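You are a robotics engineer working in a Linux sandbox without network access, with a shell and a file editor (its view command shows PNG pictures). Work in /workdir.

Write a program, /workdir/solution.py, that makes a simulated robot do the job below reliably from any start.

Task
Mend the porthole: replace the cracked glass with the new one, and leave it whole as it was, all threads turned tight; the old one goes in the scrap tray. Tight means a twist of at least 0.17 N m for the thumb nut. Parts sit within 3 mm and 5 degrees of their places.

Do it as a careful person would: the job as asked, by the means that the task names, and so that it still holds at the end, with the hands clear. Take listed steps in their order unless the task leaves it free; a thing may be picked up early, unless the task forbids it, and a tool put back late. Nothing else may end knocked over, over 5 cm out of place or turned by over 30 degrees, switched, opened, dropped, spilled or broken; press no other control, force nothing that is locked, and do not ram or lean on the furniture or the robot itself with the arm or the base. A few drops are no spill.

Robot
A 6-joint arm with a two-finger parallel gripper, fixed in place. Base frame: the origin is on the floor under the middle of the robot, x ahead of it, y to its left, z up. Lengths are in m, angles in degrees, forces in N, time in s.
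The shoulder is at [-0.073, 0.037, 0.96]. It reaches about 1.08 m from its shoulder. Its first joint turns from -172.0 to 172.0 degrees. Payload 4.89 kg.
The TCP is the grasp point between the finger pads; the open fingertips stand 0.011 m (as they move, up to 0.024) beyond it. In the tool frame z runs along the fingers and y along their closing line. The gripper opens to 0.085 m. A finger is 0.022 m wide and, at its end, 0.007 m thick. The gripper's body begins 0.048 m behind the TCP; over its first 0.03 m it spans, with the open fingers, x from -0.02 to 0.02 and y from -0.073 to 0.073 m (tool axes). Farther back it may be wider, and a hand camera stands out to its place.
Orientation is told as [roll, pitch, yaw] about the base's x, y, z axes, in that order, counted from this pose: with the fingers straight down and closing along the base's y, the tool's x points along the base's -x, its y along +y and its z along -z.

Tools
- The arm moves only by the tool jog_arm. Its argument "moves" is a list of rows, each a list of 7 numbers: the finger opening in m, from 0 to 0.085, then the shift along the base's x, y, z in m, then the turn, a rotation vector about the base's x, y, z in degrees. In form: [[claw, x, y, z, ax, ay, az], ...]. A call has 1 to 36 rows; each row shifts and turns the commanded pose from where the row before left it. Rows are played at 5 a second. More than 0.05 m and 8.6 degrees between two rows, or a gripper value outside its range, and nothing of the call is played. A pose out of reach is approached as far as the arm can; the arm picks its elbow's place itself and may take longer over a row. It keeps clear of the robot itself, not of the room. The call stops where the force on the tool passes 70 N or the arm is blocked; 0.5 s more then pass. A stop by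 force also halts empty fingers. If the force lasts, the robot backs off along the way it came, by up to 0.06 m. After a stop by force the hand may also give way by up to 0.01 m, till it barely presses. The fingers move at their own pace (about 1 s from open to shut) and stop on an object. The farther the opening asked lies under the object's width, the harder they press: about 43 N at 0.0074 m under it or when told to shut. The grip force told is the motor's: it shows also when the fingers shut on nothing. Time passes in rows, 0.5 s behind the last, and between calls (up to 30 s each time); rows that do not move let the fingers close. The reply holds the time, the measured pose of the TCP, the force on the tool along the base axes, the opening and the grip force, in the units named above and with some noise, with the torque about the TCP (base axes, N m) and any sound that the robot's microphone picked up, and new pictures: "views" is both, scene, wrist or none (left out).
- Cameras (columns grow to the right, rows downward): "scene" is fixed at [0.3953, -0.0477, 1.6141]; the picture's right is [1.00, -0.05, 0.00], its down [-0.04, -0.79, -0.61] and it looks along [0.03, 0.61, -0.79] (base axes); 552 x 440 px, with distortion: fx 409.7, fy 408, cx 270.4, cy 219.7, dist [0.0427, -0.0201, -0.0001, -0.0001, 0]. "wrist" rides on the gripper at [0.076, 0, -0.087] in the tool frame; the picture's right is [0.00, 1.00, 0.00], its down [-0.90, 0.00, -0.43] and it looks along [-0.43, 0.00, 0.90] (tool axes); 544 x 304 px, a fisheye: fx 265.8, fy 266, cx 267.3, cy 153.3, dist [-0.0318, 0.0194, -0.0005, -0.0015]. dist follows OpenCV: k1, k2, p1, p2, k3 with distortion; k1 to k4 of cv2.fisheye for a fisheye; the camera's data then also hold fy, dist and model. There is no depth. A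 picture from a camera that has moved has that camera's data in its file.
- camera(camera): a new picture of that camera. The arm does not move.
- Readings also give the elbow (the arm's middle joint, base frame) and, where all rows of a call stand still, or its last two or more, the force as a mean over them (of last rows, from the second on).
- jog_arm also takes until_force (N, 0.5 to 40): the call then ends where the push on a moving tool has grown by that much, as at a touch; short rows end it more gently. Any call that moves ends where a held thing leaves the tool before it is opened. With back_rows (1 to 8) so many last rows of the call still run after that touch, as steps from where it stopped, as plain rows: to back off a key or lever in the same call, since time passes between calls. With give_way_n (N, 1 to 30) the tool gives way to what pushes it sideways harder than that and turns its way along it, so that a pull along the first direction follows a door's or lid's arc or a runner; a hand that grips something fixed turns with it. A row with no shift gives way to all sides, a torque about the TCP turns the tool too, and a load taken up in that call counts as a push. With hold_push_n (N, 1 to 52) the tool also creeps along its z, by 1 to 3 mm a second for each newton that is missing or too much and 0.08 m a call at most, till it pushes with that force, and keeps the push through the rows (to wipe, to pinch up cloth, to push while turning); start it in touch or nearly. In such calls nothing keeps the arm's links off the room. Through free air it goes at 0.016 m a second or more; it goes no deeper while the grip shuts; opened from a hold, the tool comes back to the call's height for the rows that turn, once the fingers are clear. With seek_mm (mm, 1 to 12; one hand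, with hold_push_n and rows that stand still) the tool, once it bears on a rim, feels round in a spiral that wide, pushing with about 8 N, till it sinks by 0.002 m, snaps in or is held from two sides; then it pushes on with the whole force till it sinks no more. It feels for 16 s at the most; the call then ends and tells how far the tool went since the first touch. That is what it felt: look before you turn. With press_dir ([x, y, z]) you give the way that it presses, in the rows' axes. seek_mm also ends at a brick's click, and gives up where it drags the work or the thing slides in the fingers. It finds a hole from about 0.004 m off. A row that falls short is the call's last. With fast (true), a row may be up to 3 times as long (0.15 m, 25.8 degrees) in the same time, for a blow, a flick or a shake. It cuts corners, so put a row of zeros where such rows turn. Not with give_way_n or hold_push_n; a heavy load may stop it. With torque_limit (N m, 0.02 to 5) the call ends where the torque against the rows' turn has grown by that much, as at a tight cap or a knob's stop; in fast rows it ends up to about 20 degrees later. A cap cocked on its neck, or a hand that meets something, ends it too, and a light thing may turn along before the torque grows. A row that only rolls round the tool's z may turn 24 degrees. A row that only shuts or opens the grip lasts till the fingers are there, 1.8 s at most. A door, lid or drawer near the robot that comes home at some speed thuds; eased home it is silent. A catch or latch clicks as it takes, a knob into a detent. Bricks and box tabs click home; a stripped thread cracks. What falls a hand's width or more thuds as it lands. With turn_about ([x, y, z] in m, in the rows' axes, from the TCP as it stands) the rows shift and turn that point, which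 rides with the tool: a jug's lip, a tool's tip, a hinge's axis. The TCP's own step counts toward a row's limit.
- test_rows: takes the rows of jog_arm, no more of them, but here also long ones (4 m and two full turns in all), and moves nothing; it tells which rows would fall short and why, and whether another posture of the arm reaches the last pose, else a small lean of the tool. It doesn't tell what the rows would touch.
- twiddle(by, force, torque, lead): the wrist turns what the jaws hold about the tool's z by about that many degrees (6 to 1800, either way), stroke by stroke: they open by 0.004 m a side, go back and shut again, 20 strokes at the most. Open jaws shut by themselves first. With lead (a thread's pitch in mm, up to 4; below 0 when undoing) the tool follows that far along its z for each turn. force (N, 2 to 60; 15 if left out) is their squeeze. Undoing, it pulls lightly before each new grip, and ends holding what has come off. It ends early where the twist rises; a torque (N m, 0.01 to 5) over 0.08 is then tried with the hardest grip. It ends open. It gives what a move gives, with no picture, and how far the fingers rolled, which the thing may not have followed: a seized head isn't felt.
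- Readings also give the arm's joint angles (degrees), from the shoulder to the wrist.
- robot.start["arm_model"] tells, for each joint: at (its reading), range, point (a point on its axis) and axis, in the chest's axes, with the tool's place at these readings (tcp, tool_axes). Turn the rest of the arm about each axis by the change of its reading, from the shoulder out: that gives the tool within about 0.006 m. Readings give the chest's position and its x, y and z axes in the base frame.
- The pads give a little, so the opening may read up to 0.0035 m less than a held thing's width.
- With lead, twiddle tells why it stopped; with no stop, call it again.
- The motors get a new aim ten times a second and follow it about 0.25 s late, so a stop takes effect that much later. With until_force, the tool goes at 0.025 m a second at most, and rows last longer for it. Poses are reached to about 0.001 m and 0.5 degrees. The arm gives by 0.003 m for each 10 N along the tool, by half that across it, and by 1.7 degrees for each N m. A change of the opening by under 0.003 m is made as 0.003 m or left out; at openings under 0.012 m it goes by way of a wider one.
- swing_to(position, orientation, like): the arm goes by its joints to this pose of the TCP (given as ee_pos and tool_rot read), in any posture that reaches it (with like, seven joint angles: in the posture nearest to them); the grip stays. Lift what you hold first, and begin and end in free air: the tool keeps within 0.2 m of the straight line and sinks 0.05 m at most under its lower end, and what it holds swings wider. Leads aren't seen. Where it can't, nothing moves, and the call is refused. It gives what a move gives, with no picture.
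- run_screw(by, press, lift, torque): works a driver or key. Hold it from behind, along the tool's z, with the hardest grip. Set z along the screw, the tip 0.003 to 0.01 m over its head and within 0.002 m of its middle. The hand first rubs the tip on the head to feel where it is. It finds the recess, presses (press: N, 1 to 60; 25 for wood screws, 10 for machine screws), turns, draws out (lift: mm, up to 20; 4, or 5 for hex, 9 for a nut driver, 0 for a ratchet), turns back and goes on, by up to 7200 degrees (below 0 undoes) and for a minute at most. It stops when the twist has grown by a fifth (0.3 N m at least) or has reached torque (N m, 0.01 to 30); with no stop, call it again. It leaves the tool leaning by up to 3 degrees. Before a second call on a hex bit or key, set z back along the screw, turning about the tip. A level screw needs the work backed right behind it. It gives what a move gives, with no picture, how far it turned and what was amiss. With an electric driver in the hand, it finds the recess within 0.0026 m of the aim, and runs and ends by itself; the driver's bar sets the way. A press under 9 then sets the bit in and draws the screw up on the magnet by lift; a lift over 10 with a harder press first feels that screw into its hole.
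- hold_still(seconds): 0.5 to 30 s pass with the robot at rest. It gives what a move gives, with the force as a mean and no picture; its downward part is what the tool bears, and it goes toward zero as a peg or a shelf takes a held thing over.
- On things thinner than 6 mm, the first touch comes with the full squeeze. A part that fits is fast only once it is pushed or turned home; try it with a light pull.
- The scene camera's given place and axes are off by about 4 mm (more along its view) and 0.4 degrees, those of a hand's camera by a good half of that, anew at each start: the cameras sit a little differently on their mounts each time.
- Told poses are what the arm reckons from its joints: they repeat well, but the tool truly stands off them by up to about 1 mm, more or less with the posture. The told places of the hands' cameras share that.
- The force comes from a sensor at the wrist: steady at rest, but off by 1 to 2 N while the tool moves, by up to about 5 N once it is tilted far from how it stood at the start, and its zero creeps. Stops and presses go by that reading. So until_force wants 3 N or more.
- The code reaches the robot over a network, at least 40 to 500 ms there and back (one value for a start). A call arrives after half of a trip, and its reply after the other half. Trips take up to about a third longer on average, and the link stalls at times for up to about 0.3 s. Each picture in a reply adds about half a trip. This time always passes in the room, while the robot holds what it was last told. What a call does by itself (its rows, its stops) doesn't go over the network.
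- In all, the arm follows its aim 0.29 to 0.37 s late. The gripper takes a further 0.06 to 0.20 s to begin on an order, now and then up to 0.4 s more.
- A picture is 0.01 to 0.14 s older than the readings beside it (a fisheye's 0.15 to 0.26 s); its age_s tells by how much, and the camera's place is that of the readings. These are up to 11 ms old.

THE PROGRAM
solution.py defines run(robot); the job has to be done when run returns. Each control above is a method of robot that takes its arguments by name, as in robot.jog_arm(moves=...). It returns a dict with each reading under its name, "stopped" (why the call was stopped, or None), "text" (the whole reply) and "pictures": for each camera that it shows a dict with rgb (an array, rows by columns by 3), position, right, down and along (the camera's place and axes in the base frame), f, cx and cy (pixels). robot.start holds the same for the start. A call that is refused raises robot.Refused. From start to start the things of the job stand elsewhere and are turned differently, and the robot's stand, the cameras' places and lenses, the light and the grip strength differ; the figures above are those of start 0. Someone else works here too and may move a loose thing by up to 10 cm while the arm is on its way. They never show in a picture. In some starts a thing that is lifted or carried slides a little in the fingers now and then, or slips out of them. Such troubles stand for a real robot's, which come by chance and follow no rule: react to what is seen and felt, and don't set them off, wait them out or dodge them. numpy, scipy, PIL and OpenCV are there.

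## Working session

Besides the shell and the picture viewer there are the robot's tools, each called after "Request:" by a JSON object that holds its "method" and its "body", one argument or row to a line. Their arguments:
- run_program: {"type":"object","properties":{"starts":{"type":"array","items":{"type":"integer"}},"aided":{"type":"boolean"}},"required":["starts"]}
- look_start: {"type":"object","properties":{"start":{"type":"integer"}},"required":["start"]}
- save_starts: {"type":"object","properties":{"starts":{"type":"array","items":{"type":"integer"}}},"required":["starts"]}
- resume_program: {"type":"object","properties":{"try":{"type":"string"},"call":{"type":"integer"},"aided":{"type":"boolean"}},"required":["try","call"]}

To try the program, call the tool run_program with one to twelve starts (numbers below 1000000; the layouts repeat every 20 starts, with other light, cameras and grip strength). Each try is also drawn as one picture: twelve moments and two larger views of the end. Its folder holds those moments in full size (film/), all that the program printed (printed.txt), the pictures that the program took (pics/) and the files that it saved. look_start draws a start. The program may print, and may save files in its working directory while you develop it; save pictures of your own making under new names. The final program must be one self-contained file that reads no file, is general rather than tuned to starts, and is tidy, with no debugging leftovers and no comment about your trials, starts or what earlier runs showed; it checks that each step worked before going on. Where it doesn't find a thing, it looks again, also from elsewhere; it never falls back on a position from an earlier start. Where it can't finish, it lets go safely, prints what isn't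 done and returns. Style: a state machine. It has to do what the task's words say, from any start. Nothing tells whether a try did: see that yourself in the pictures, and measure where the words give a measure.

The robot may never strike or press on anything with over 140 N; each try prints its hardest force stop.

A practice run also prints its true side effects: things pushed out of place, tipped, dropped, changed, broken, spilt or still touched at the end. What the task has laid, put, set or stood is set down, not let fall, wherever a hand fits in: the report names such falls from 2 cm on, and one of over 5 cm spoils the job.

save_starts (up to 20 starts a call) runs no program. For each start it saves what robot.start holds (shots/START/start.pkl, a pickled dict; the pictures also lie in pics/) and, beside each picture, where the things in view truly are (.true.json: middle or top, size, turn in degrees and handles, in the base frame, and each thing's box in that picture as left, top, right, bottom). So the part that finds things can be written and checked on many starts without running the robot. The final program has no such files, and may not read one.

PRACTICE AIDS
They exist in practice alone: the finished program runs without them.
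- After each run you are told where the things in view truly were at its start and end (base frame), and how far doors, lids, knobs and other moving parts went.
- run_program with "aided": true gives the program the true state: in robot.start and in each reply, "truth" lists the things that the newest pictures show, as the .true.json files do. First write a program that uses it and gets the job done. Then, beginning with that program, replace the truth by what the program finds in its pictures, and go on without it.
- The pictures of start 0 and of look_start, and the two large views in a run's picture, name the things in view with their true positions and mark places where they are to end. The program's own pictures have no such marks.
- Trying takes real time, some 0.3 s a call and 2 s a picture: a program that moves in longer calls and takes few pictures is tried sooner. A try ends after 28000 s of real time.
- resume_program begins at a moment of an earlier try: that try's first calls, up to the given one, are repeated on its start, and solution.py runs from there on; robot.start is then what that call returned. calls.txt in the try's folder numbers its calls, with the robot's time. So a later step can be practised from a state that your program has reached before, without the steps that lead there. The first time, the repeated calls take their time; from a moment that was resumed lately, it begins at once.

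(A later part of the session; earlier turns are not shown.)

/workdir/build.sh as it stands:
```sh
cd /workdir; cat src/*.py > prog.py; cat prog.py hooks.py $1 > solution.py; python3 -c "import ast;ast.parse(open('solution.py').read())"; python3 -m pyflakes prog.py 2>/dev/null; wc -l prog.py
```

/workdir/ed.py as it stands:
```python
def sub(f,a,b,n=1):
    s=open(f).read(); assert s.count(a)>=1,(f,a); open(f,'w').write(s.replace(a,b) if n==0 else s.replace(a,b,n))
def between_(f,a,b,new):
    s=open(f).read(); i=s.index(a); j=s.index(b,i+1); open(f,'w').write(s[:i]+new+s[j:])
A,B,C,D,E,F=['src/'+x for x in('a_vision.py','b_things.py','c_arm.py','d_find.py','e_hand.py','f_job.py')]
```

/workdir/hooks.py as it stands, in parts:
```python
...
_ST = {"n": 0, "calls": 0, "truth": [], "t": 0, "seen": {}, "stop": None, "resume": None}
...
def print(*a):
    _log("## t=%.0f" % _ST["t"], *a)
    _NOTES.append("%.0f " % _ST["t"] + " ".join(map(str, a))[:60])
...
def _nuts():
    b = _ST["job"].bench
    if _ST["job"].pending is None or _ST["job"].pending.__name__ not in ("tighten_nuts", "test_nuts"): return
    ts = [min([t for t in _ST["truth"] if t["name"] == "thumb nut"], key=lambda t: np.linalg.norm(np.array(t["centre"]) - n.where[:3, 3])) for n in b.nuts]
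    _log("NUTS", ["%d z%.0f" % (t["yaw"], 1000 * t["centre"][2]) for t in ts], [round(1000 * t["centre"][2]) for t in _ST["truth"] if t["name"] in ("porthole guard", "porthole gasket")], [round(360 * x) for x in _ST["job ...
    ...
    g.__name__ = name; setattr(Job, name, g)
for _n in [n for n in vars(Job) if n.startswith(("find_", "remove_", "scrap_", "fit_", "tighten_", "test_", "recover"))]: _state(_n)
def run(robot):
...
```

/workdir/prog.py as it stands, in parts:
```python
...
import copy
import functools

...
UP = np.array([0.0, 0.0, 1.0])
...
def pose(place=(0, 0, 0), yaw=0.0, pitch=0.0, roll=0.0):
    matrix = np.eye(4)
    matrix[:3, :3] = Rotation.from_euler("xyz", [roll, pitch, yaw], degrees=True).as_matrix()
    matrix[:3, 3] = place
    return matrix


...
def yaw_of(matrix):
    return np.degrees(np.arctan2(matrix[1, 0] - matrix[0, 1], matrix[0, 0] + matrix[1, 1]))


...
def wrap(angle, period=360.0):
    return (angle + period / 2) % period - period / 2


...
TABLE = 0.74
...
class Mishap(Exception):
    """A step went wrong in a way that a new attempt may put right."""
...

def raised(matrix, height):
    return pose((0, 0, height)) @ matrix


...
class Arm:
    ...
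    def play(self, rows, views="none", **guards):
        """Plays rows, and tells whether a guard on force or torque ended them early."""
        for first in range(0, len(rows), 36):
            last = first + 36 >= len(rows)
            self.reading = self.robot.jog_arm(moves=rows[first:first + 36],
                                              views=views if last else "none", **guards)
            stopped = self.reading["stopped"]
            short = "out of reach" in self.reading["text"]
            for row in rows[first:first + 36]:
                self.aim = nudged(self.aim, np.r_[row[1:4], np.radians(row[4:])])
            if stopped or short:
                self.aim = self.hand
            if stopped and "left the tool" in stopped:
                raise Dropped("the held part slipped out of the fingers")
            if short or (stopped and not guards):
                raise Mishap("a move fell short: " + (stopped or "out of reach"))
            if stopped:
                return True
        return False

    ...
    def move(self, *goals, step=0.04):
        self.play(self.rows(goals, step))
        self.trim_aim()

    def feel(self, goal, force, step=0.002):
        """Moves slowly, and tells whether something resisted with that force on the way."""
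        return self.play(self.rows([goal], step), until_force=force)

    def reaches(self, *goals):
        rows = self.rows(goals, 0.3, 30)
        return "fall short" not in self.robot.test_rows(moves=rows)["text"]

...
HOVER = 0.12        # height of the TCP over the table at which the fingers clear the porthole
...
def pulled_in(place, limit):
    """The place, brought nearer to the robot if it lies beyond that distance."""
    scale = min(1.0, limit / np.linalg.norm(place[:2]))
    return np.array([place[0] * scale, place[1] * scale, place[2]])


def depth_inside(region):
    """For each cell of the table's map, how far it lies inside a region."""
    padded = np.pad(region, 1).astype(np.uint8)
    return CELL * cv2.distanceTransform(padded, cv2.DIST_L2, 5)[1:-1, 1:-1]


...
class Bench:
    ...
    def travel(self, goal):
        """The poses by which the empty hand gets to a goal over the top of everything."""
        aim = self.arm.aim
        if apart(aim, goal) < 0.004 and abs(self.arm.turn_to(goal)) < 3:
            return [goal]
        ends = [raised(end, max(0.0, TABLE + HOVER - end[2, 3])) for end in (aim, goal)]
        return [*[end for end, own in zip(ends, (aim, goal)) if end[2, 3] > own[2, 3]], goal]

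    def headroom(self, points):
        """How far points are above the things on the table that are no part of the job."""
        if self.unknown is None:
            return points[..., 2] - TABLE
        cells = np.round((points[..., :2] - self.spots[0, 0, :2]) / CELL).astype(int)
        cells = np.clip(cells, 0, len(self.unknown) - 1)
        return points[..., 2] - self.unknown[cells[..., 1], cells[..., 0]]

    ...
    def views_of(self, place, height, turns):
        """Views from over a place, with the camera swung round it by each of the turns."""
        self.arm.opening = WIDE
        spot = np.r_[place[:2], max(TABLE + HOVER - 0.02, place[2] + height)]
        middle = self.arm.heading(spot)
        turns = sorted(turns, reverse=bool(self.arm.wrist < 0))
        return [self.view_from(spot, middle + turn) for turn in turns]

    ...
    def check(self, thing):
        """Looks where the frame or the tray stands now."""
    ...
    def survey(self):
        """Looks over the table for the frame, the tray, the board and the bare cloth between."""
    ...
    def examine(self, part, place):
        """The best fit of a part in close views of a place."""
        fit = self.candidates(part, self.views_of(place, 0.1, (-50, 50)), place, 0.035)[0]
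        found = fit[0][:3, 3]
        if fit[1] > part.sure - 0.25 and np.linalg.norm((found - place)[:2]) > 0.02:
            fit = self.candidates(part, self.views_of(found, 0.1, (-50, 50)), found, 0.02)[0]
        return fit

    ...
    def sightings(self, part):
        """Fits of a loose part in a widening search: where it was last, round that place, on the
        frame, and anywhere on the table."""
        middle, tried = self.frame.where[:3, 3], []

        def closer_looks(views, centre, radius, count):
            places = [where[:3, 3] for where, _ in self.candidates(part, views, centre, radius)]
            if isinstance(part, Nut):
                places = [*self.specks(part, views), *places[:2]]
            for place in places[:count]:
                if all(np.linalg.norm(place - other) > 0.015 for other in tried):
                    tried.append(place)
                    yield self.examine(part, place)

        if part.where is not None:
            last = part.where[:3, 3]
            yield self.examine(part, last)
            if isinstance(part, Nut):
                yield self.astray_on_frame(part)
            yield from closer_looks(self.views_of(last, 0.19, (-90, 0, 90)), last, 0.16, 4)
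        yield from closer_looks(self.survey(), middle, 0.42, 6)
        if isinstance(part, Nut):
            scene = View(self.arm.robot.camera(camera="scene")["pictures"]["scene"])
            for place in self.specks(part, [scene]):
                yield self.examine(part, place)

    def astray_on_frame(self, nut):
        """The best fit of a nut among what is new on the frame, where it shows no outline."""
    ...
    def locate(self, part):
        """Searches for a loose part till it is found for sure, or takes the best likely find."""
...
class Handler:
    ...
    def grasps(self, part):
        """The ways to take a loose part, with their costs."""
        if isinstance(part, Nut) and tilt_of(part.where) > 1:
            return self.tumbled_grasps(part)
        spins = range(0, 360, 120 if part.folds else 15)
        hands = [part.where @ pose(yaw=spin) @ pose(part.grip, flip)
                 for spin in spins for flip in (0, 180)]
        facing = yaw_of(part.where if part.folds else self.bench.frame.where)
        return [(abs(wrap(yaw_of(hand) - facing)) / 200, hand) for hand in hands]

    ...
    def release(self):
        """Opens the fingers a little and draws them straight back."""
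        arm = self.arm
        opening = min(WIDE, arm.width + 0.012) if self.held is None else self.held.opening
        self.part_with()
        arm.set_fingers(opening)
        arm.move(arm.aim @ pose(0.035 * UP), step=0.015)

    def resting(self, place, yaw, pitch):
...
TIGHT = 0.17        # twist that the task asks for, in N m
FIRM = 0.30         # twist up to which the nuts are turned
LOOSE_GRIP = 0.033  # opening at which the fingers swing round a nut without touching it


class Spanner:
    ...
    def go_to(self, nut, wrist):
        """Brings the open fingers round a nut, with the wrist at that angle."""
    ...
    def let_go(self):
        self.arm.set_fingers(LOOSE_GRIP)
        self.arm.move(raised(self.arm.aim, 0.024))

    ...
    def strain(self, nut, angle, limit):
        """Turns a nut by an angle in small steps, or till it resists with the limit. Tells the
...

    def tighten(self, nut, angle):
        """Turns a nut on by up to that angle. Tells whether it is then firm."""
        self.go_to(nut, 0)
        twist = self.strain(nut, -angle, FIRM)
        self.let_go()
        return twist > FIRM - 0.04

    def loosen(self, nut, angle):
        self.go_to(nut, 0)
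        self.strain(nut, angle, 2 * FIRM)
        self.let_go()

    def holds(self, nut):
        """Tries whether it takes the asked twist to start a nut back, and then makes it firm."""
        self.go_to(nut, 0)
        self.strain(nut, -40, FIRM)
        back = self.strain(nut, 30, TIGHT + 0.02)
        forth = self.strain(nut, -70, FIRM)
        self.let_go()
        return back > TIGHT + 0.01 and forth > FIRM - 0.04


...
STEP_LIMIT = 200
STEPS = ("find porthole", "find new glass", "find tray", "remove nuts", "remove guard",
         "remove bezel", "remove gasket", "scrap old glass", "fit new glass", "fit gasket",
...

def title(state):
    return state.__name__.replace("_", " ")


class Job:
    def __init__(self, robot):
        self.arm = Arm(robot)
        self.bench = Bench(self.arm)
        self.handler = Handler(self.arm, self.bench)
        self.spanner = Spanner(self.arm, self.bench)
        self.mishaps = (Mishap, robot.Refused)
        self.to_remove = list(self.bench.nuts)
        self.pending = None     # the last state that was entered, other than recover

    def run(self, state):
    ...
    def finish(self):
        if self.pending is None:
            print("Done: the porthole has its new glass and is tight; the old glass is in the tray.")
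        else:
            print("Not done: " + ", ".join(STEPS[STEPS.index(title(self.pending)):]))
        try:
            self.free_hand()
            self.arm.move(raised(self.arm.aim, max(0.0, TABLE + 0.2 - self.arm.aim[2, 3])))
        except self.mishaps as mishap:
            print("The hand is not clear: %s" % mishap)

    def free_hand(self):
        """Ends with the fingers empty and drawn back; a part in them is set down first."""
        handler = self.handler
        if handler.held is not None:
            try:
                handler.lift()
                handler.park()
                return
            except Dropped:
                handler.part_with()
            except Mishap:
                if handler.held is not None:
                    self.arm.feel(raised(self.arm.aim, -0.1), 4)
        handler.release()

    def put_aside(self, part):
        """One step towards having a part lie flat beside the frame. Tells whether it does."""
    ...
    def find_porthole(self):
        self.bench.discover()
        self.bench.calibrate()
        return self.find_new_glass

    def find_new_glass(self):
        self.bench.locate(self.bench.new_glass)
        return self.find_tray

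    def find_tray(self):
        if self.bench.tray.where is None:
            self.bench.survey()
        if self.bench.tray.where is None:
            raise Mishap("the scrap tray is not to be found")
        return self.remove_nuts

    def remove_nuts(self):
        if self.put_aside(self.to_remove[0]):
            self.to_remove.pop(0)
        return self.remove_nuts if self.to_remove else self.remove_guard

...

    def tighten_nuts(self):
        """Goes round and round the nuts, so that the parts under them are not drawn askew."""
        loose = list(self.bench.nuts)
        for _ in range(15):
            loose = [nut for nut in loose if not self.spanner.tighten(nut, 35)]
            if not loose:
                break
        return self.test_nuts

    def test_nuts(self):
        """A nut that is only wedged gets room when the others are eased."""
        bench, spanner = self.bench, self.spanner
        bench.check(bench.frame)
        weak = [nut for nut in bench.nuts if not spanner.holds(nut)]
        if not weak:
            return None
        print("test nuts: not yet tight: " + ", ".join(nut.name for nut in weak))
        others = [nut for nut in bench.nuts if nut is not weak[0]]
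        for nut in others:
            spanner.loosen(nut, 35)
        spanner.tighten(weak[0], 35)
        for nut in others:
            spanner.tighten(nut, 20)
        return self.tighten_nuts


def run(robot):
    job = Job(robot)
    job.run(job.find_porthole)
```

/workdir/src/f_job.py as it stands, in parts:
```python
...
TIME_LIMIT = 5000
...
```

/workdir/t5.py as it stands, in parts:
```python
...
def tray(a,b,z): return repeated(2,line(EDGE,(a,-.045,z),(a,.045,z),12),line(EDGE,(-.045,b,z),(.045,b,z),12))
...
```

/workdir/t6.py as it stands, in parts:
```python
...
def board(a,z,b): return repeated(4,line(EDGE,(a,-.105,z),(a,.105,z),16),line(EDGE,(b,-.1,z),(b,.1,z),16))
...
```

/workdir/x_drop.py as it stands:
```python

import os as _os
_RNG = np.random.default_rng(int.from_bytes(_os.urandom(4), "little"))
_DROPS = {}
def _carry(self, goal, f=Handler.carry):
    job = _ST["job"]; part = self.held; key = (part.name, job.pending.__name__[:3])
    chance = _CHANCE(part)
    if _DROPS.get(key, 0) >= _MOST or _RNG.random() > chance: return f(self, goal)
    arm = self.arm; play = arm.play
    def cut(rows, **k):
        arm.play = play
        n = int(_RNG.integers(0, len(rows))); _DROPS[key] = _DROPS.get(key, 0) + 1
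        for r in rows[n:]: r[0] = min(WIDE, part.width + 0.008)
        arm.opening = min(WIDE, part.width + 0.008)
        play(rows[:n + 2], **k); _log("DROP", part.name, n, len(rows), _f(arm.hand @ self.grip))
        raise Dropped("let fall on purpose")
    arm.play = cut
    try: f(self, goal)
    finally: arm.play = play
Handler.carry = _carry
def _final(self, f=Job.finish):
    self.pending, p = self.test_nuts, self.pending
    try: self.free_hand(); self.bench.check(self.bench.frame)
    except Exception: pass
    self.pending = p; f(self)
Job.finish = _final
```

```bash
cd /workdir && cp -r src src_v16 && head -20 src/a_vision.py && cat > ed2.py <<'EOF'
from ed import *
# --- tightening
sub(F,'''FIRM = 0.30         # twist up to which the nuts are turned
''','''FIRM = 0.30         # twist up to which the nuts are turned
HARD = 0.42         # twist up to which a nut is turned that is wedged short of tight
''')
between_(F,'''    def tighten(self, nut, angle):''','''    def loosen(''','''    def tighten(self, nut, angle, limit=FIRM):
        """Turns a nut on by up to that angle. Tells whether it is then firm."""
        self.go_to(nut, 0)
        twist = self.strain(nut, -angle, limit)
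        self.let_go()
        return twist > FIRM - 0.04

    def tighten_by_rounds(self, nuts):
        """Goes round and round the nuts, so that the parts under them are not drawn askew."""
        for _ in range(15):
            nuts = [nut for nut in nuts if not self.tighten(nut, 35)]
            if not nuts:
                return

''')
sub(F,'''        back = self.strain(nut, 30, TIGHT + 0.02)
''','''        back = self.strain(nut, 30, TIGHT + 0.03)
''')
sub(F,'''back > TIGHT + 0.01 and''','''back > TIGHT + 0.03 and''')
between_(F,'''    def tighten_nuts(self):''','''def run(robot)''','''    def tighten_nuts(self):
        self.spanner.tighten_by_rounds(self.bench.nuts)
        return self.test_nuts

    def test_nuts(self):
        """Ends the job when all the nuts hold, one after the other."""
        self.bench.check(self.bench.frame)
        for _ in range(len(self.to_test)):
            if not self.spanner.holds(self.to_test[0]):
                print("test nuts: the %s is not yet tight" % self.to_test[0].name)
                return self.retighten_nuts
            self.to_test[0].attempts = 0
            self.to_test.append(self.to_test.pop(0))
        return None

    def retighten_nuts(self):
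        """A nut that is only wedged gets room when the others are eased, by more each time."""
        spanner, (weak, *others) = self.spanner, self.to_test
        for nut in others:
            spanner.loosen(nut, min(35 + 20 * weak.attempts, 95))
        spanner.tighten(weak, 35, HARD)
        weak.attempts += 1
        for nut in others:
            spanner.tighten(nut, 20)
        spanner.tighten_by_rounds(self.to_test)
        return self.test_nuts


''')
sub(F,'''        self.to_remove = list(self.bench.nuts)
''','''        self.to_remove, self.to_test = list(self.bench.nuts), list(self.bench.nuts)
''')
between_(F,'''STEPS = (''','''def title''','''STEPS = ("find porthole", "find tray", "find new glass", "remove nuts", "remove guard",
         "remove bezel", "remove gasket", "scrap old glass", "fit new glass", "fit gasket",
         "fit bezel", "fit guard", "fit nuts", "tighten nuts", "retighten nuts", "test nuts")


''')
# --- order of finding
between_(F,'''        return self.find_new_glass

    def find_new_glass''','''    def remove_nuts''','''        return self.find_tray

    def find_tray(self):
        self.bench.survey()
        if self.bench.tray.where is None:
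            raise Mishap("the scrap tray is not to be found")
        return self.find_new_glass

    def find_new_glass(self):
        self.bench.locate(self.bench.new_glass)
        return self.remove_nuts

''')
sub(D,'''        """Fits of a loose part in a widening search: where it was last, round that place, on the
        frame, and anywhere on the table."""''','''        """Fits of a loose part in a widening search: where it was last, on the frame, round the
        last place or else on the parts board, and anywhere on the table."""''')
sub(D,'''            last = part.where[:3, 3]
            yield self.examine(part, last)
            if isinstance(part, Nut):
                yield self.astray_on_frame(part)
            yield from closer_looks(self.views_of(last, 0.19, (-90, 0, 90)), last, 0.16, 4)
''','''            yield self.examine(part, part.where[:3, 3])
            if isinstance(part, Nut):
                yield self.astray_on_frame(part)
        near = self.board.where if part.where is None else part.where
        if near is not None:
            views = self.views_of(near[:3, 3], 0.19, (-90, 0, 90))
            yield from closer_looks(views, near[:3, 3], 0.165, 4)
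''')
# --- reach
sub(D,'''def depth_inside(''','''def hovering(hand):
    """The hand's pose, raised over the top of everything and brought within easy reach."""
    place = pulled_in(np.r_[hand[:2, 3], max(hand[2, 3], TABLE + HOVER)], 0.925)
    return pose(place - hand[:3, 3]) @ hand


def depth_inside(''')
between_(D,'''        ends = [raised(end''','''    def headroom''','''        return [*[hovering(end) for end in (aim, goal) if end[2, 3] < TABLE + HOVER], goal]

''')
sub(C,'''def raised(''','''class OutOfReach(Mishap):
    """The arm went only as far as it could."""


def raised(''')
sub(C,'''            if short or (stopped and not guards):
                raise Mishap("a move fell short: " + (stopped or "out of reach"))
''','''            if short:
                raise OutOfReach("a move fell short: out of reach")
            if stopped and not guards:
                raise Mishap("a move fell short: " + stopped)
''')
sub(E,'''        """Opens the fingers a little and draws them straight back."""''','''        """Opens the fingers a little and draws them straight back, as far as the arm reaches."""''')
sub(E,'''        arm.move(arm.aim @ pose(0.035 * UP), step=0.015)
''','''        with contextlib.suppress(OutOfReach):
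            arm.move(arm.aim @ pose(0.035 * UP), step=0.015)
''')
sub(A,'import functools','import contextlib\nimport functools')
sub(F,'''            self.arm.move(raised(self.arm.aim, max(0.0, TABLE + 0.2 - self.arm.aim[2, 3])))
''','''            clear = pose(pulled_in(self.arm.aim[:3, 3], 0.85), yaw_of(self.arm.aim))
            clear[2, 3] = TABLE + 0.22
            self.arm.move(*self.bench.travel(clear))
''')
sub(F,'''                    self.arm.feel(raised(self.arm.aim, -0.1), 4)
        handler.release()
''','''                    self.arm.feel(raised(self.arm.aim, -0.1), 4)
        if handler.held is not None or self.arm.aim[2, 3] < TABLE + HOVER + 0.02:
            handler.release()
''')
# --- level closing line
sub(E,'''        """The ways to take a loose part, with their costs."""''','''        """The ways to take a loose part, with their costs. Of a leaning part, the level width is
        the easiest to get at."""''')
sub(E,'''        return [(abs(wrap(yaw_of(hand) - facing)) / 200, hand) for hand in hands]''','''        return [(abs(wrap(yaw_of(hand) - facing)) / 200 + 8 * abs(hand[2, 1]), hand)
                for hand in hands]''')
sub('hooks.py','"tighten_", "test_"','"tighten_", "retighten_", "test_"')
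sub('hooks.py','("tighten_nuts", "test_nuts")','("tighten_nuts", "retighten_nuts", "test_nuts")')
EOF
python3 ed2.py && bash build.sh x_t.py && grep -n "attempts" prog.py
```

```text
"""Mend the porthole: strip it, scrap the cracked glass, fit the new one, rebuild and tighten it."""
import copy
import functools

import cv2
import numpy as np
from scipy.spatial.transform import Rotation

# ---------------------------------------------------------------------------------------------
# Poses are 4 x 4 matrices in the base frame. Lengths are in m and angles in degrees. The hand's
# pose is that of the TCP, with z pointing back from the fingers and the camera on its -x side.
# ---------------------------------------------------------------------------------------------
UP = np.array([0.0, 0.0, 1.0])
RANDOM = np.random.default_rng(0)


def pose(place=(0, 0, 0), yaw=0.0, pitch=0.0, roll=0.0):
    matrix = np.eye(4)
    matrix[:3, :3] = Rotation.from_euler("xyz", [roll, pitch, yaw], degrees=True).as_matrix()
    matrix[:3, 3] = place
1851 prog.py
534:        self.attempts = 0       # how often in a row it could not be taken
1253:        Failed attempts at the part bring in an element of chance."""
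1264:                ranked.append((cost + part.attempts * RANDOM.random(), hand))
1307:            if part.attempts % 3 == 2 and not part.fitted:
1315:            part.attempts += 1
1328:        part.attempts = 0
1832:            self.to_test[0].attempts = 0
1840:            spanner.loosen(nut, min(35 + 20 * weak.attempts, 95))
1842:        weak.attempts += 1
```

```bash
cd /workdir && python3 - <<'EOF'
from ed import *
sub(B,"# how often in a row it could not be taken","# how often in a row a step with it has failed")
EOF
cat > x_d1.py <<'EOF'
_MOST = 1
def _CHANCE(part): return 0.22
_ST["stop"] = "tighten_nuts"; TIME_LIMIT = 1700
EOF
cat x_drop.py x_d1.py > x_run.py; bash build.sh x_run.py
```

```text
1851 prog.py
```

Request:
{"method": "run_program", "body": {
  "starts": [400,402,405,406,407,409,411,412,413,414,417,419],
  "aided": true
}}

```text
start 400: the program ran to its end; ended at 977 s after 294 calls; force stops 0; side effects: none; picture: runs/028_start400/film.png
truly, at the start (base frame, m): porthole frame middle [0.502, 0.466, 0.774], turned -97.0 degrees; glass middle [0.572, 0.324, 0.758], turned -171.0 degrees; porthole gasket middle [0.502, 0.466, 0.783], turned -97.0 degrees; porthole bezel middle [0.514, 0.464, 0.792], turned -97.0 degrees; porthole guard middle [0.514, 0.464, 0.806], turned -97.0 degrees; thumb nut middle [0.549, 0.46, 0.807], turned -97.0 degrees; thumb nut middle [0.484, 0.509, 0.807], turned -97.0 degrees; thumb nut middle [0.474, 0.428, 0.807], turned -97.0 degrees; cracked glass middle [0.502, 0.466, 0.776], turned -97.0 degrees; scrap top [0.535, 0.66, 0.744], turned -78.0 degrees; porthole parts board middle [0.618, 0.229, 0.745], turned -93.0 degrees; white plug middle [0.546, 0.085, 0.746], turned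 -90.0 degrees
truly, at the end (base frame, m): porthole frame middle [0.502, 0.466, 0.774], turned -97.0 degrees; glass middle [0.502, 0.467, 0.776], turned -179.0 degrees; porthole gasket middle [0.502, 0.466, 0.783], turned -97.0 degrees; porthole bezel middle [0.514, 0.465, 0.792], turned -97.0 degrees; porthole guard middle [0.514, 0.465, 0.806], turned -97.0 degrees; thumb nut middle [0.548, 0.46, 0.808], turned -96.0 degrees; thumb nut middle [0.484, 0.51, 0.808], turned -103.0 degrees; thumb nut middle [0.473, 0.429, 0.808], turned -91.0 degrees; cracked glass middle [0.534, 0.661, 0.752], turned -79.0 degrees; scrap top [0.535, 0.66, 0.744], turned -78.0 degrees; scrap tray middle [0.535, 0.66, 0.756], turned -78.0 degrees; porthole parts board middle [0.618, 0.229, 0.745], turned -93.0 degrees; leaflet middle [0.91, 0.479, 0.873], turned -89.0 degrees; duster middle [0.648, 0.819, 0.76], its own corners [[0.53, 0.824, 0.741], [0.651, 0.878, 0.741], [0.76, 0.739, 0.765], [0.728, 0.833, 0.758]], 21% lying open; white plug middle [0.546, 0.085, 0.746], turned -90.0 degrees
cpu 46 2 notes; 972 Done: the porthole has its new glass and is tight; the old g

start 402: the program ran to its end; ended at 1284 s after 426 calls; force stops 0; side effects: none; picture: runs/028_start402/film.png
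truly, at the start (base frame, m): porthole frame middle [0.573, 0.47, 0.774], turned -78.0 degrees; glass middle [0.557, 0.308, 0.755], turned -69.0 degrees; porthole gasket middle [0.573, 0.47, 0.783], turned -78.0 degrees; porthole bezel middle [0.585, 0.473, 0.792], turned -78.0 degrees; porthole guard middle [0.585, 0.473, 0.806], turned -78.0 degrees; thumb nut middle [0.619, 0.48, 0.807], turned -78.0 degrees; thumb nut middle [0.542, 0.505, 0.807], turned -78.0 degrees; thumb nut middle [0.559, 0.426, 0.807], turned -78.0 degrees; cracked glass middle [0.573, 0.47, 0.776], turned -78.0 degrees; scrap top [0.672, 0.661, 0.744], turned -96.0 degrees
truly, at the end (base frame, m): porthole frame middle [0.572, 0.47, 0.774], turned -78.0 degrees; glass middle [0.572, 0.47, 0.776], turned -53.0 degrees; porthole gasket middle [0.572, 0.47, 0.783], turned -96.0 degrees; porthole bezel middle [0.584, 0.473, 0.792], turned -77.0 degrees; porthole guard middle [0.584, 0.472, 0.806], turned -79.0 degrees; thumb nut middle [0.618, 0.48, 0.808], turned -110.0 degrees; thumb nut middle [0.541, 0.505, 0.808], turned -91.0 degrees; thumb nut middle [0.558, 0.425, 0.808], turned -114.0 degrees; cracked glass middle [0.674, 0.66, 0.752], turned -99.0 degrees; scrap top [0.672, 0.661, 0.744], turned -96.0 degrees; scrap tray middle [0.672, 0.661, 0.756], turned -96.0 degrees; porthole parts board middle [0.675, 0.23, 0.745], turned -90.0 degrees; leaflet middle [0.949, 0.459, 0.873], turned -94.0 degrees; duster middle [0.698, 0.819, 0.76], its own corners [[0.58, 0.824, 0.741], [0.701, 0.878, 0.741], [0.81, 0.739, 0.765], [0.778, 0.833, 0.758]], 21% lying open; white plug middle [0.596, 0.085, 0.746], turned -90.0 degrees
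cpu 104 5 notes; 1280 Done: the porthole has its new glass and is tight; the old g

start 405: the program ran to its end; ended at 1028 s after 328 calls; force stops 0; side effects: none; picture: runs/028_start405/film.png
truly, at the start (base frame, m): porthole frame middle [0.473, 0.475, 0.774], turned -91.0 degrees; glass middle [0.743, 0.348, 0.754], turned 73.0 degrees; porthole gasket middle [0.473, 0.475, 0.783], turned -91.0 degrees; porthole bezel middle [0.484, 0.475, 0.792], turned -91.0 degrees; porthole guard middle [0.484, 0.475, 0.806], turned -91.0 degrees; thumb nut middle [0.52, 0.475, 0.807], turned -91.0 degrees; thumb nut middle [0.449, 0.516, 0.807], turned -91.0 degrees; thumb nut middle [0.449, 0.434, 0.807], turned -91.0 degrees; cracked glass middle [0.472, 0.475, 0.776], turned -91.0 degrees; scrap top [0.624, 0.663, 0.744], turned -87.0 degrees; white plug middle [0.546, 0.085, 0.746], turned -90.0 degrees; white plug middle [0.546, 0.055, 0.746], turned -90.0 degrees; red plug middle [0.548, 0.025, 0.746], turned -90.0 degrees; white lead middle [0.648, 0.07, 0.743]; red plug middle [0.548, -0.005, 0.746], turned -90.0 degrees; red lead middle [0.648, 0.01, 0.743]
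truly, at the end (base frame, m): porthole frame middle [0.472, 0.475, 0.774], turned -90.0 degrees; glass middle [0.472, 0.475, 0.776], turned 35.0 degrees; porthole bezel middle [0.484, 0.475, 0.792], turned -90.0 degrees; porthole guard middle [0.483, 0.475, 0.806], turned -90.0 degrees; thumb nut middle [0.519, 0.474, 0.808], turned -76.0 degrees; thumb nut middle [0.449, 0.516, 0.808], turned 44.0 degrees; thumb nut middle [0.448, 0.434, 0.808], turned -85.0 degrees; cracked glass middle [0.632, 0.666, 0.752], turned -167.0 degrees; scrap tray middle [0.631, 0.665, 0.756], turned -87.0 degrees; porthole parts board middle [0.649, 0.235, 0.745], turned -97.0 degrees; duster middle [0.648, 0.819, 0.76], its own corners [[0.53, 0.824, 0.741], [0.651, 0.878, 0.741], [0.76, 0.739, 0.765], [0.728, 0.833, 0.758]], 21% lying open
cpu 52 6 notes; 1025 Done: the porthole has its new glass and is tight; the old g

start 406: the program ran to its end; ended at 1354 s after 441 calls; force stops 0; side effects: none; picture: runs/028_start406/film.png
truly, at the start (base frame, m): porthole frame middle [0.567, 0.465, 0.774], turned -85.0 degrees; glass middle [0.671, 0.29, 0.758], turned 87.0 degrees; porthole gasket middle [0.567, 0.465, 0.783], turned -85.0 degrees; porthole bezel middle [0.579, 0.466, 0.792], turned -85.0 degrees; porthole guard middle [0.579, 0.466, 0.806], turned -85.0 degrees; thumb nut middle [0.614, 0.469, 0.807], turned -85.0 degrees; thumb nut middle [0.54, 0.503, 0.807], turned -85.0 degrees; thumb nut middle [0.547, 0.422, 0.807], turned -85.0 degrees; cracked glass middle [0.567, 0.465, 0.776], turned -85.0 degrees; scrap top [0.625, 0.659, 0.744], turned -93.0 degrees; white lead middle [0.648, 0.07, 0.743]; red lead middle [0.648, 0.01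, 0.743]; red plug middle [0.548, 0.025, 0.746], turned -90.0 degrees; white plug middle [0.546, 0.055, 0.746], turned -90.0 degrees; white plug middle [0.546, 0.085, 0.746], turned -90.0 degrees; red plug middle [0.548, -0.005, 0.746], turned -90.0 degrees
truly, at the end (base frame, m): porthole frame middle [0.567, 0.464, 0.774], turned -84.0 degrees; glass middle [0.567, 0.465, 0.776], turned 159.0 degrees; porthole gasket middle [0.567, 0.465, 0.783], turned -64.0 degrees; porthole bezel middle [0.58, 0.466, 0.792], turned -84.0 degrees; porthole guard middle [0.579, 0.466, 0.806], turned -84.0 degrees; thumb nut middle [0.614, 0.469, 0.808], turned -108.0 degrees; thumb nut middle [0.54, 0.503, 0.808], turned -58.0 degrees; thumb nut middle [0.548, 0.422, 0.808], turned -26.0 degrees; cracked glass middle [0.625, 0.66, 0.752], turned -93.0 degrees; scrap top [0.625, 0.659, 0.744], turned -93.0 degrees; scrap tray middle [0.625, 0.659, 0.756], turned -93.0 degrees; porthole parts board middle [0.631, 0.224, 0.745], turned -90.0 degrees; leaflet middle [0.891, 0.399, 0.873], turned -91.0 degrees; duster middle [0.648, 0.819, 0.76], its own corners [[0.53, 0.824, 0.741], [0.651, 0.878, 0.741], [0.76, 0.739, 0.765], [0.728, 0.833, 0.758]], 21% lying open; white plug middle [0.546, 0.085, 0.746], turned -90.0 degrees
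cpu 81 9 notes; 1350 Done: the porthole has its new glass and is tight; the old g

start 407: the program ran to its end; ended at 1018 s after 334 calls; force stops 0; side effects: none; picture: runs/028_start407/film.png
truly, at the start (base frame, m): porthole frame middle [0.481, 0.461, 0.774], turned -89.0 degrees; glass middle [0.613, 0.342, 0.758], turned 90.0 degrees; porthole gasket middle [0.481, 0.461, 0.783], turned -89.0 degrees; porthole bezel middle [0.493, 0.461, 0.792], turned -89.0 degrees; porthole guard middle [0.493, 0.461, 0.806], turned -89.0 degrees; thumb nut middle [0.528, 0.462, 0.807], turned -89.0 degrees; thumb nut middle [0.457, 0.501, 0.807], turned -89.0 degrees; thumb nut middle [0.458, 0.42, 0.807], turned -89.0 degrees; cracked glass middle [0.481, 0.461, 0.776], turned -89.0 degrees; scrap top [0.551, 0.642, 0.744], turned -89.0 degrees
truly, at the end (base frame, m): porthole frame middle [0.48, 0.462, 0.774], turned -89.0 degrees; glass middle [0.48, 0.462, 0.776], turned 81.0 degrees; porthole gasket middle [0.481, 0.462, 0.783], turned -89.0 degrees; porthole bezel middle [0.493, 0.462, 0.792], turned -89.0 degrees; porthole guard middle [0.493, 0.462, 0.806], turned -89.0 degrees; thumb nut middle [0.527, 0.463, 0.808], turned -28.0 degrees; thumb nut middle [0.455, 0.502, 0.808], turned -76.0 degrees; thumb nut middle [0.457, 0.42, 0.808], turned -86.0 degrees; cracked glass middle [0.551, 0.643, 0.752], turned -90.0 degrees; scrap top [0.551, 0.642, 0.744], turned -89.0 degrees; scrap tray middle [0.551, 0.642, 0.756], turned -89.0 degrees; porthole parts board middle [0.625, 0.23, 0.745], turned -90.0 degrees; leaflet middle [0.892, 0.538, 0.873], turned -87.0 degrees; white plug middle [0.546, 0.085, 0.746], turned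 -90.0 degrees; duster middle [0.648, 0.819, 0.76], its own corners [[0.53, 0.824, 0.741], [0.651, 0.878, 0.741], [0.76, 0.739, 0.765], [0.728, 0.833, 0.758]], 21% lying open
cpu 60 4 notes; 1015 Done: the porthole has its new glass and is tight; the old g

start 409: the program ran to its end; ended at 1576 s after 530 calls; force stops 0; side effects: none; picture: runs/028_start409/film.png
truly, at the start (base frame, m): porthole frame middle [0.623, 0.471, 0.774], turned -100.0 degrees; glass middle [0.626, 0.318, 0.758], turned 102.0 degrees; porthole gasket middle [0.623, 0.471, 0.783], turned -100.0 degrees; porthole bezel middle [0.634, 0.468, 0.792], turned -100.0 degrees; porthole guard middle [0.634, 0.468, 0.806], turned -100.0 degrees; thumb nut middle [0.669, 0.462, 0.807], turned -100.0 degrees; thumb nut middle [0.607, 0.515, 0.807], turned -100.0 degrees; thumb nut middle [0.592, 0.435, 0.807], turned -100.0 degrees; cracked glass middle [0.623, 0.471, 0.776], turned -100.0 degrees; scrap top [0.591, 0.675, 0.744], turned -83.0 degrees
truly, at the end (base frame, m): porthole frame middle [0.622, 0.471, 0.774], turned -100.0 degrees; glass middle [0.622, 0.471, 0.776], turned 92.0 degrees; porthole gasket middle [0.623, 0.471, 0.784], turned -100.0 degrees; porthole bezel middle [0.635, 0.469, 0.792], turned -100.0 degrees; porthole guard middle [0.634, 0.468, 0.807], turned -100.0 degrees; thumb nut middle [0.668, 0.463, 0.808], turned -91.0 degrees; thumb nut middle [0.606, 0.515, 0.808], turned -117.0 degrees; thumb nut middle [0.592, 0.435, 0.808], turned 124.0 degrees; cracked glass middle [0.593, 0.674, 0.752], turned -8.0 degrees; scrap top [0.591, 0.677, 0.744], turned -83.0 degrees; scrap tray middle [0.591, 0.677, 0.756], turned -83.0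 degrees; leaflet middle [0.918, 0.49, 0.873], turned -89.0 degrees; porthole parts board middle [0.665, 0.236, 0.745], turned -90.0 degrees; duster middle [0.698, 0.819, 0.76], its own corners [[0.58, 0.824, 0.741], [0.701, 0.878, 0.741], [0.81, 0.739, 0.765], [0.778, 0.833, 0.758]], 21% lying open; white plug middle [0.596, 0.085, 0.746], turned -90.0 degrees
cpu 128 17 notes; 1572 Done: the porthole has its new glass and is tight; the old g

start 411: the program ran to its end; ended at 986 s after 313 calls; force stops 0; side effects: none; picture: runs/028_start411/film.png
truly, at the start (base frame, m): porthole frame middle [0.533, 0.475, 0.774], turned -91.0 degrees; glass middle [0.576, 0.344, 0.757], turned 107.0 degrees; porthole gasket middle [0.533, 0.475, 0.783], turned -91.0 degrees; porthole bezel middle [0.545, 0.475, 0.792], turned -91.0 degrees; porthole guard middle [0.545, 0.475, 0.806], turned -91.0 degrees; thumb nut middle [0.58, 0.475, 0.807], turned -91.0 degrees; thumb nut middle [0.51, 0.517, 0.807], turned -91.0 degrees; thumb nut middle [0.509, 0.435, 0.807], turned -91.0 degrees; cracked glass middle [0.533, 0.475, 0.776], turned -91.0 degrees; scrap top [0.534, 0.684, 0.744], turned -101.0 degrees; red plug middle [0.548, 0.025, 0.746], turned -90.0 degrees; white plug middle [0.546, 0.055, 0.746], turned -90.0 degrees; red plug middle [0.548, -0.005, 0.746], turned -90.0 degrees; white plug middle [0.546, 0.085, 0.746], turned -90.0 degrees; orange plug middle [0.548, -0.035, 0.746], turned -90.0 degrees; orange plug middle [0.548, -0.065, 0.746], turned -90.0 degrees
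truly, at the end (base frame, m): porthole frame middle [0.532, 0.476, 0.774], turned -91.0 degrees; glass middle [0.532, 0.476, 0.776], turned 16.0 degrees; porthole gasket middle [0.532, 0.476, 0.783], turned -91.0 degrees; porthole bezel middle [0.544, 0.476, 0.792], turned -91.0 degrees; porthole guard middle [0.544, 0.476, 0.806], turned -91.0 degrees; thumb nut middle [0.579, 0.475, 0.808], turned -63.0 degrees; thumb nut middle [0.509, 0.517, 0.808], turned -82.0 degrees; thumb nut middle [0.508, 0.435, 0.808], turned -88.0 degrees; cracked glass middle [0.534, 0.684, 0.752], turned -15.0 degrees; scrap top [0.534, 0.684, 0.744], turned -101.0 degrees; scrap tray middle [0.534, 0.684, 0.756], turned -101.0 degrees; porthole parts board middle [0.625, 0.23, 0.745], turned -90.0 degrees; leaflet middle [0.906, 0.466, 0.873], turned -89.0 degrees; duster middle [0.648, 0.819, 0.76], its own corners [[0.53, 0.824, 0.741], [0.651, 0.878, 0.741], [0.76, 0.739, 0.765], [0.728, 0.833, 0.758]], 21% lying open; white plug middle [0.546, 0.085, 0.746], turned -90.0 degrees
cpu 48 4 notes; 982 Done: the porthole has its new glass and is tight; the old g

start 412: the program ran to its end; ended at 1731 s after 601 calls; force stops 0; side effects: none; picture: runs/028_start412/film.png
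truly, at the start (base frame, m): porthole frame middle [0.641, 0.427, 0.774], turned -85.0 degrees; glass middle [0.651, 0.276, 0.758], turned -47.0 degrees; porthole gasket middle [0.641, 0.427, 0.783], turned -85.0 degrees; porthole bezel middle [0.653, 0.428, 0.792], turned -85.0 degrees; porthole guard middle [0.653, 0.428, 0.806], turned -85.0 degrees; thumb nut middle [0.688, 0.431, 0.807], turned -85.0 degrees; thumb nut middle [0.615, 0.466, 0.807], turned -85.0 degrees; thumb nut middle [0.621, 0.385, 0.807], turned -85.0 degrees; cracked glass middle [0.641, 0.427, 0.776], turned -85.0 degrees; scrap top [0.619, 0.616, 0.744], turned -97.0 degrees
truly, at the end (base frame, m): porthole frame middle [0.641, 0.427, 0.774], turned -85.0 degrees; glass middle [0.641, 0.428, 0.776], turned -44.0 degrees; porthole gasket middle [0.64, 0.428, 0.785], turned -99.0 degrees; porthole bezel middle [0.477, 0.564, 0.744], turned -86.0 degrees; porthole guard middle [0.486, 0.372, 0.75], turned -86.0 degrees; thumb nut middle [0.769, 0.42, 0.747], turned -59.0 degrees; thumb nut middle [0.521, 0.444, 0.747], turned -47.0 degrees; thumb nut middle [0.449, 0.475, 0.747], turned 38.0 degrees; cracked glass middle [0.62, 0.617, 0.752], turned -97.0 degrees; scrap top [0.619, 0.616, 0.744], turned -97.0 degrees; scrap tray middle [0.619, 0.616, 0.756], turned -97.0 degrees; leaflet middle [0.916, 0.396, 0.873], turned -88.0 degrees; porthole parts board middle [0.643, 0.196, 0.745], turned -94.0 degrees; duster middle [0.648, 0.769, 0.76], its own corners [[0.53, 0.774, 0.741], [0.651, 0.828, 0.741], [0.76, 0.689, 0.765], [0.728, 0.783, 0.758]], 21% lying open
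cpu 133 33 notes; 1727 Not done: fit bezel, fit guard, fit nuts, tighten nuts, reti

start 413: the program ran to its end; ended at 1003 s after 295 calls; force stops 0; side effects: none; picture: runs/028_start413/film.png
truly, at the start (base frame, m): porthole frame middle [0.465, 0.461, 0.774], turned -98.0 degrees; glass middle [0.578, 0.311, 0.758], turned 36.0 degrees; porthole gasket middle [0.465, 0.461, 0.783], turned -98.0 degrees; porthole bezel middle [0.477, 0.46, 0.792], turned -98.0 degrees; porthole guard middle [0.477, 0.46, 0.806], turned -98.0 degrees; thumb nut middle [0.511, 0.455, 0.807], turned -98.0 degrees; thumb nut middle [0.447, 0.505, 0.807], turned -98.0 degrees; thumb nut middle [0.436, 0.424, 0.807], turned -98.0 degrees; cracked glass middle [0.465, 0.461, 0.776], turned -98.0 degrees; scrap top [0.623, 0.669, 0.744], turned -108.0 degrees; red plug middle [0.548, -0.005, 0.746], turned -90.0 degrees; red plug middle [0.548, 0.025, 0.746], turned -90.0 degrees; orange plug middle [0.548, -0.035, 0.746], turned -90.0 degrees; white plug middle [0.546, 0.055, 0.746], turned -90.0 degrees; orange plug middle [0.548, -0.065, 0.746], turned -90.0 degrees; white plug middle [0.546, 0.085, 0.746], turned -90.0 degrees
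truly, at the end (base frame, m): porthole frame middle [0.464, 0.462, 0.774], turned -98.0 degrees; glass middle [0.464, 0.462, 0.776], turned 79.0 degrees; porthole gasket middle [0.465, 0.462, 0.783], turned -98.0 degrees; porthole bezel middle [0.477, 0.461, 0.792], turned -98.0 degrees; porthole guard middle [0.476, 0.46, 0.807], turned -97.0 degrees; thumb nut middle [0.511, 0.455, 0.808], turned -115.0 degrees; thumb nut middle [0.447, 0.505, 0.808], turned -100.0 degrees; thumb nut middle [0.435, 0.424, 0.808], turned -35.0 degrees; cracked glass middle [0.624, 0.67, 0.752], turned -18.0 degrees; scrap top [0.623, 0.669, 0.744], turned -108.0 degrees; scrap tray middle [0.623, 0.669, 0.756], turned -108.0 degrees; porthole parts board middle [0.625, 0.23, 0.745], turned -90.0 degrees; leaflet middle [0.883, 0.489, 0.873], turned -82.0 degrees; white plug middle [0.546, 0.085, 0.746], turned -90.0 degrees
cpu 49 2 notes; 998 Done: the porthole has its new glass and is tight; the old g

start 414: the program ran to its end; ended at 1720 s after 585 calls; force stops 0; side effects: none; picture: runs/028_start414/film.png
truly, at the start (base frame, m): porthole frame middle [0.626, 0.568, 0.774], turned -89.0 degrees; glass middle [0.678, 0.424, 0.758], turned -135.0 degrees; porthole gasket middle [0.626, 0.568, 0.783], turned -89.0 degrees; porthole bezel middle [0.637, 0.568, 0.792], turned -89.0 degrees; porthole guard middle [0.637, 0.568, 0.806], turned -89.0 degrees; thumb nut middle [0.673, 0.568, 0.807], turned -89.0 degrees; thumb nut middle [0.601, 0.608, 0.807], turned -89.0 degrees; thumb nut middle [0.603, 0.526, 0.807], turned -89.0 degrees; cracked glass middle [0.625, 0.568, 0.776], turned -89.0 degrees; scrap top [0.591, 0.764, 0.744],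 turned -63.0 degrees; white plug middle [0.546, 0.185, 0.746], turned -90.0 degrees; porthole parts board middle [0.625, 0.33, 0.745], turned -90.0 degrees; white plug middle [0.546, 0.155, 0.746], turned -90.0 degrees; red plug middle [0.548, 0.125, 0.746], turned -90.0 degrees; red plug middle [0.548, 0.095, 0.746], turned -90.0 degrees; white lead middle [0.648, 0.17, 0.743]
truly, at the end (base frame, m): porthole frame middle [0.626, 0.568, 0.774], turned -89.0 degrees; glass middle [0.678, 0.424, 0.758], turned -135.0 degrees; porthole gasket middle [0.402, 0.78, 0.755], turned -76.0 degrees; porthole bezel middle [0.387, 0.781, 0.749], turned -90.0 degrees; porthole guard middle [0.478, 0.696, 0.75], turned -90.0 degrees; thumb nut middle [0.503, 0.569, 0.747], turned -43.0 degrees; thumb nut middle [0.505, 0.616, 0.747], turned -43.0 degrees; thumb nut middle [0.505, 0.52, 0.747], turned -43.0 degrees; cracked glass middle [0.626, 0.568, 0.776], turned -90.0 degrees; scrap top [0.591, 0.764, 0.744], turned -63.0 degrees; scrap tray middle [0.591, 0.764, 0.756], turned -63.0 degrees; porthole parts board middle [0.625, 0.33, 0.745], turned -90.0 degrees; leaflet middle [0.892, 0.414, 0.873], turned -99.0 degrees; duster middle [0.648, 0.919, 0.76], its own corners [[0.53, 0.924, 0.741], [0.651, 0.978, 0.741], [0.76, 0.839, 0.765], [0.728, 0.933, 0.758]], 21% lying open; white plug middle [0.546, 0.185, 0.746], turned -90.0 degrees
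cpu 101 36 notes; 1716 Not done: remove bezel, remove gasket, scrap old glass, fit

start 417: the program ran to its end; ended at 1752 s after 469 calls; force stops 0; side effects: none; picture: runs/028_start417/film.png
truly, at the start (base frame, m): porthole frame middle [0.616, 0.567, 0.774], turned -101.0 degrees; glass middle [0.676, 0.403, 0.758], turned -72.0 degrees; porthole gasket middle [0.616, 0.567, 0.783], turned -101.0 degrees; porthole bezel middle [0.627, 0.565, 0.792], turned -101.0 degrees; porthole guard middle [0.627, 0.565, 0.806], turned -101.0 degrees; thumb nut middle [0.662, 0.558, 0.807], turned -101.0 degrees; thumb nut middle [0.601, 0.612, 0.807], turned -101.0 degrees; thumb nut middle [0.585, 0.532, 0.807], turned -101.0 degrees; cracked glass middle [0.616, 0.567, 0.776], turned -101.0 degrees; scrap top [0.597, 0.762, 0.744], turned -75.0 degrees; white plug middle [0.596, 0.185, 0.746], turned -90.0 degrees; white plug middle [0.596, 0.155, 0.746], turned -90.0 degrees; red plug middle [0.598, 0.125, 0.746], turned -90.0 degrees; red plug middle [0.598, 0.095, 0.746], turned -90.0 degrees; orange plug middle [0.598, 0.065, 0.746], turned -90.0 degrees; porthole parts board middle [0.663, 0.328, 0.745], turned -88.0 degrees
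truly, at the end (base frame, m): porthole frame middle [0.616, 0.567, 0.774], turned -101.0 degrees; glass middle [0.676, 0.403, 0.758], turned -72.0 degrees; porthole gasket middle [0.616, 0.567, 0.783], turned -101.0 degrees; porthole bezel middle [0.627, 0.565, 0.792], turned -101.0 degrees; porthole guard middle [0.627, 0.565, 0.806], turned -101.0 degrees; thumb nut middle [0.377, 0.446, 0.752], turned 60.0 degrees; thumb nut middle [0.601, 0.612, 0.807], turned -101.0 degrees; thumb nut middle [0.585, 0.532, 0.807], turned -101.0 degrees; cracked glass middle [0.616, 0.567, 0.776], turned -101.0 degrees; scrap top [0.597, 0.762, 0.744], turned -75.0 degrees; scrap tray middle [0.597, 0.762, 0.756], turned -75.0 degrees; porthole parts board middle [0.663, 0.328, 0.745], turned -88.0 degrees; leaflet middle [0.936, 0.525, 0.873], turned -83.0 degrees; duster middle [0.698, 0.919, 0.76], its own corners [[0.58, 0.924, 0.741], [0.701, 0.978, 0.741], [0.81, 0.839, 0.765], [0.778, 0.933, 0.758]], 21% lying open; white plug middle [0.596, 0.185, 0.746], turned -90.0 degrees
cpu 339 11 notes; 1748 Not done: remove nuts, remove guard, remove bezel, remove ga

start 419: the program ran to its end; ended at 1794 s after 615 calls; force stops 0; side effects: none; picture: runs/028_start419/film.png
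truly, at the start (base frame, m): porthole frame middle [0.511, 0.456, 0.774], turned -82.0 degrees; glass middle [0.507, 0.294, 0.756], turned -133.0 degrees; porthole gasket middle [0.511, 0.456, 0.783], turned -82.0 degrees; porthole bezel middle [0.523, 0.458, 0.792], turned -82.0 degrees; porthole guard middle [0.523, 0.458, 0.806], turned -82.0 degrees; thumb nut middle [0.558, 0.463, 0.807], turned -82.0 degrees; thumb nut middle [0.482, 0.493, 0.807], turned -82.0 degrees; thumb nut middle [0.494, 0.413, 0.807], turned -82.0 degrees; cracked glass middle [0.511, 0.456, 0.776], turned -82.0 degrees; scrap top [0.596, 0.674, 0.744], turned -99.0 degrees
truly, at the end (base frame, m): porthole frame middle [0.512, 0.458, 0.774], turned -82.0 degrees; glass middle [0.511, 0.458, 0.776], turned -122.0 degrees; porthole gasket middle [0.511, 0.458, 0.783], turned -158.0 degrees; porthole bezel middle [0.524, 0.46, 0.792], turned -82.0 degrees; porthole guard middle [0.523, 0.46, 0.806], turned -82.0 degrees; thumb nut middle [0.696, 0.438, 0.752], turned -172.0 degrees; thumb nut middle [0.454, 0.568, 0.747], turned -39.0 degrees; thumb nut middle [0.399, 0.393, 0.747], turned -49.0 degrees; cracked glass middle [0.596, 0.675, 0.752], turned -10.0 degrees; scrap top [0.596, 0.674, 0.744], turned -99.0 degrees; scrap tray middle [0.596, 0.674, 0.756], turned -99.0 degrees; porthole parts board middle [0.625, 0.23, 0.745], turned -90.0 degrees; white plug middle [0.546, 0.085, 0.746], turned -90.0 degrees; duster middle [0.648, 0.819, 0.76], its own corners [[0.53, 0.824, 0.741], [0.651, 0.878, 0.741], [0.76, 0.739, 0.765], [0.728, 0.833, 0.758]], 21% lying open
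cpu 174 29 notes; 1791 Not done: fit nuts, tighten nuts, retighten nuts, test nuts
```

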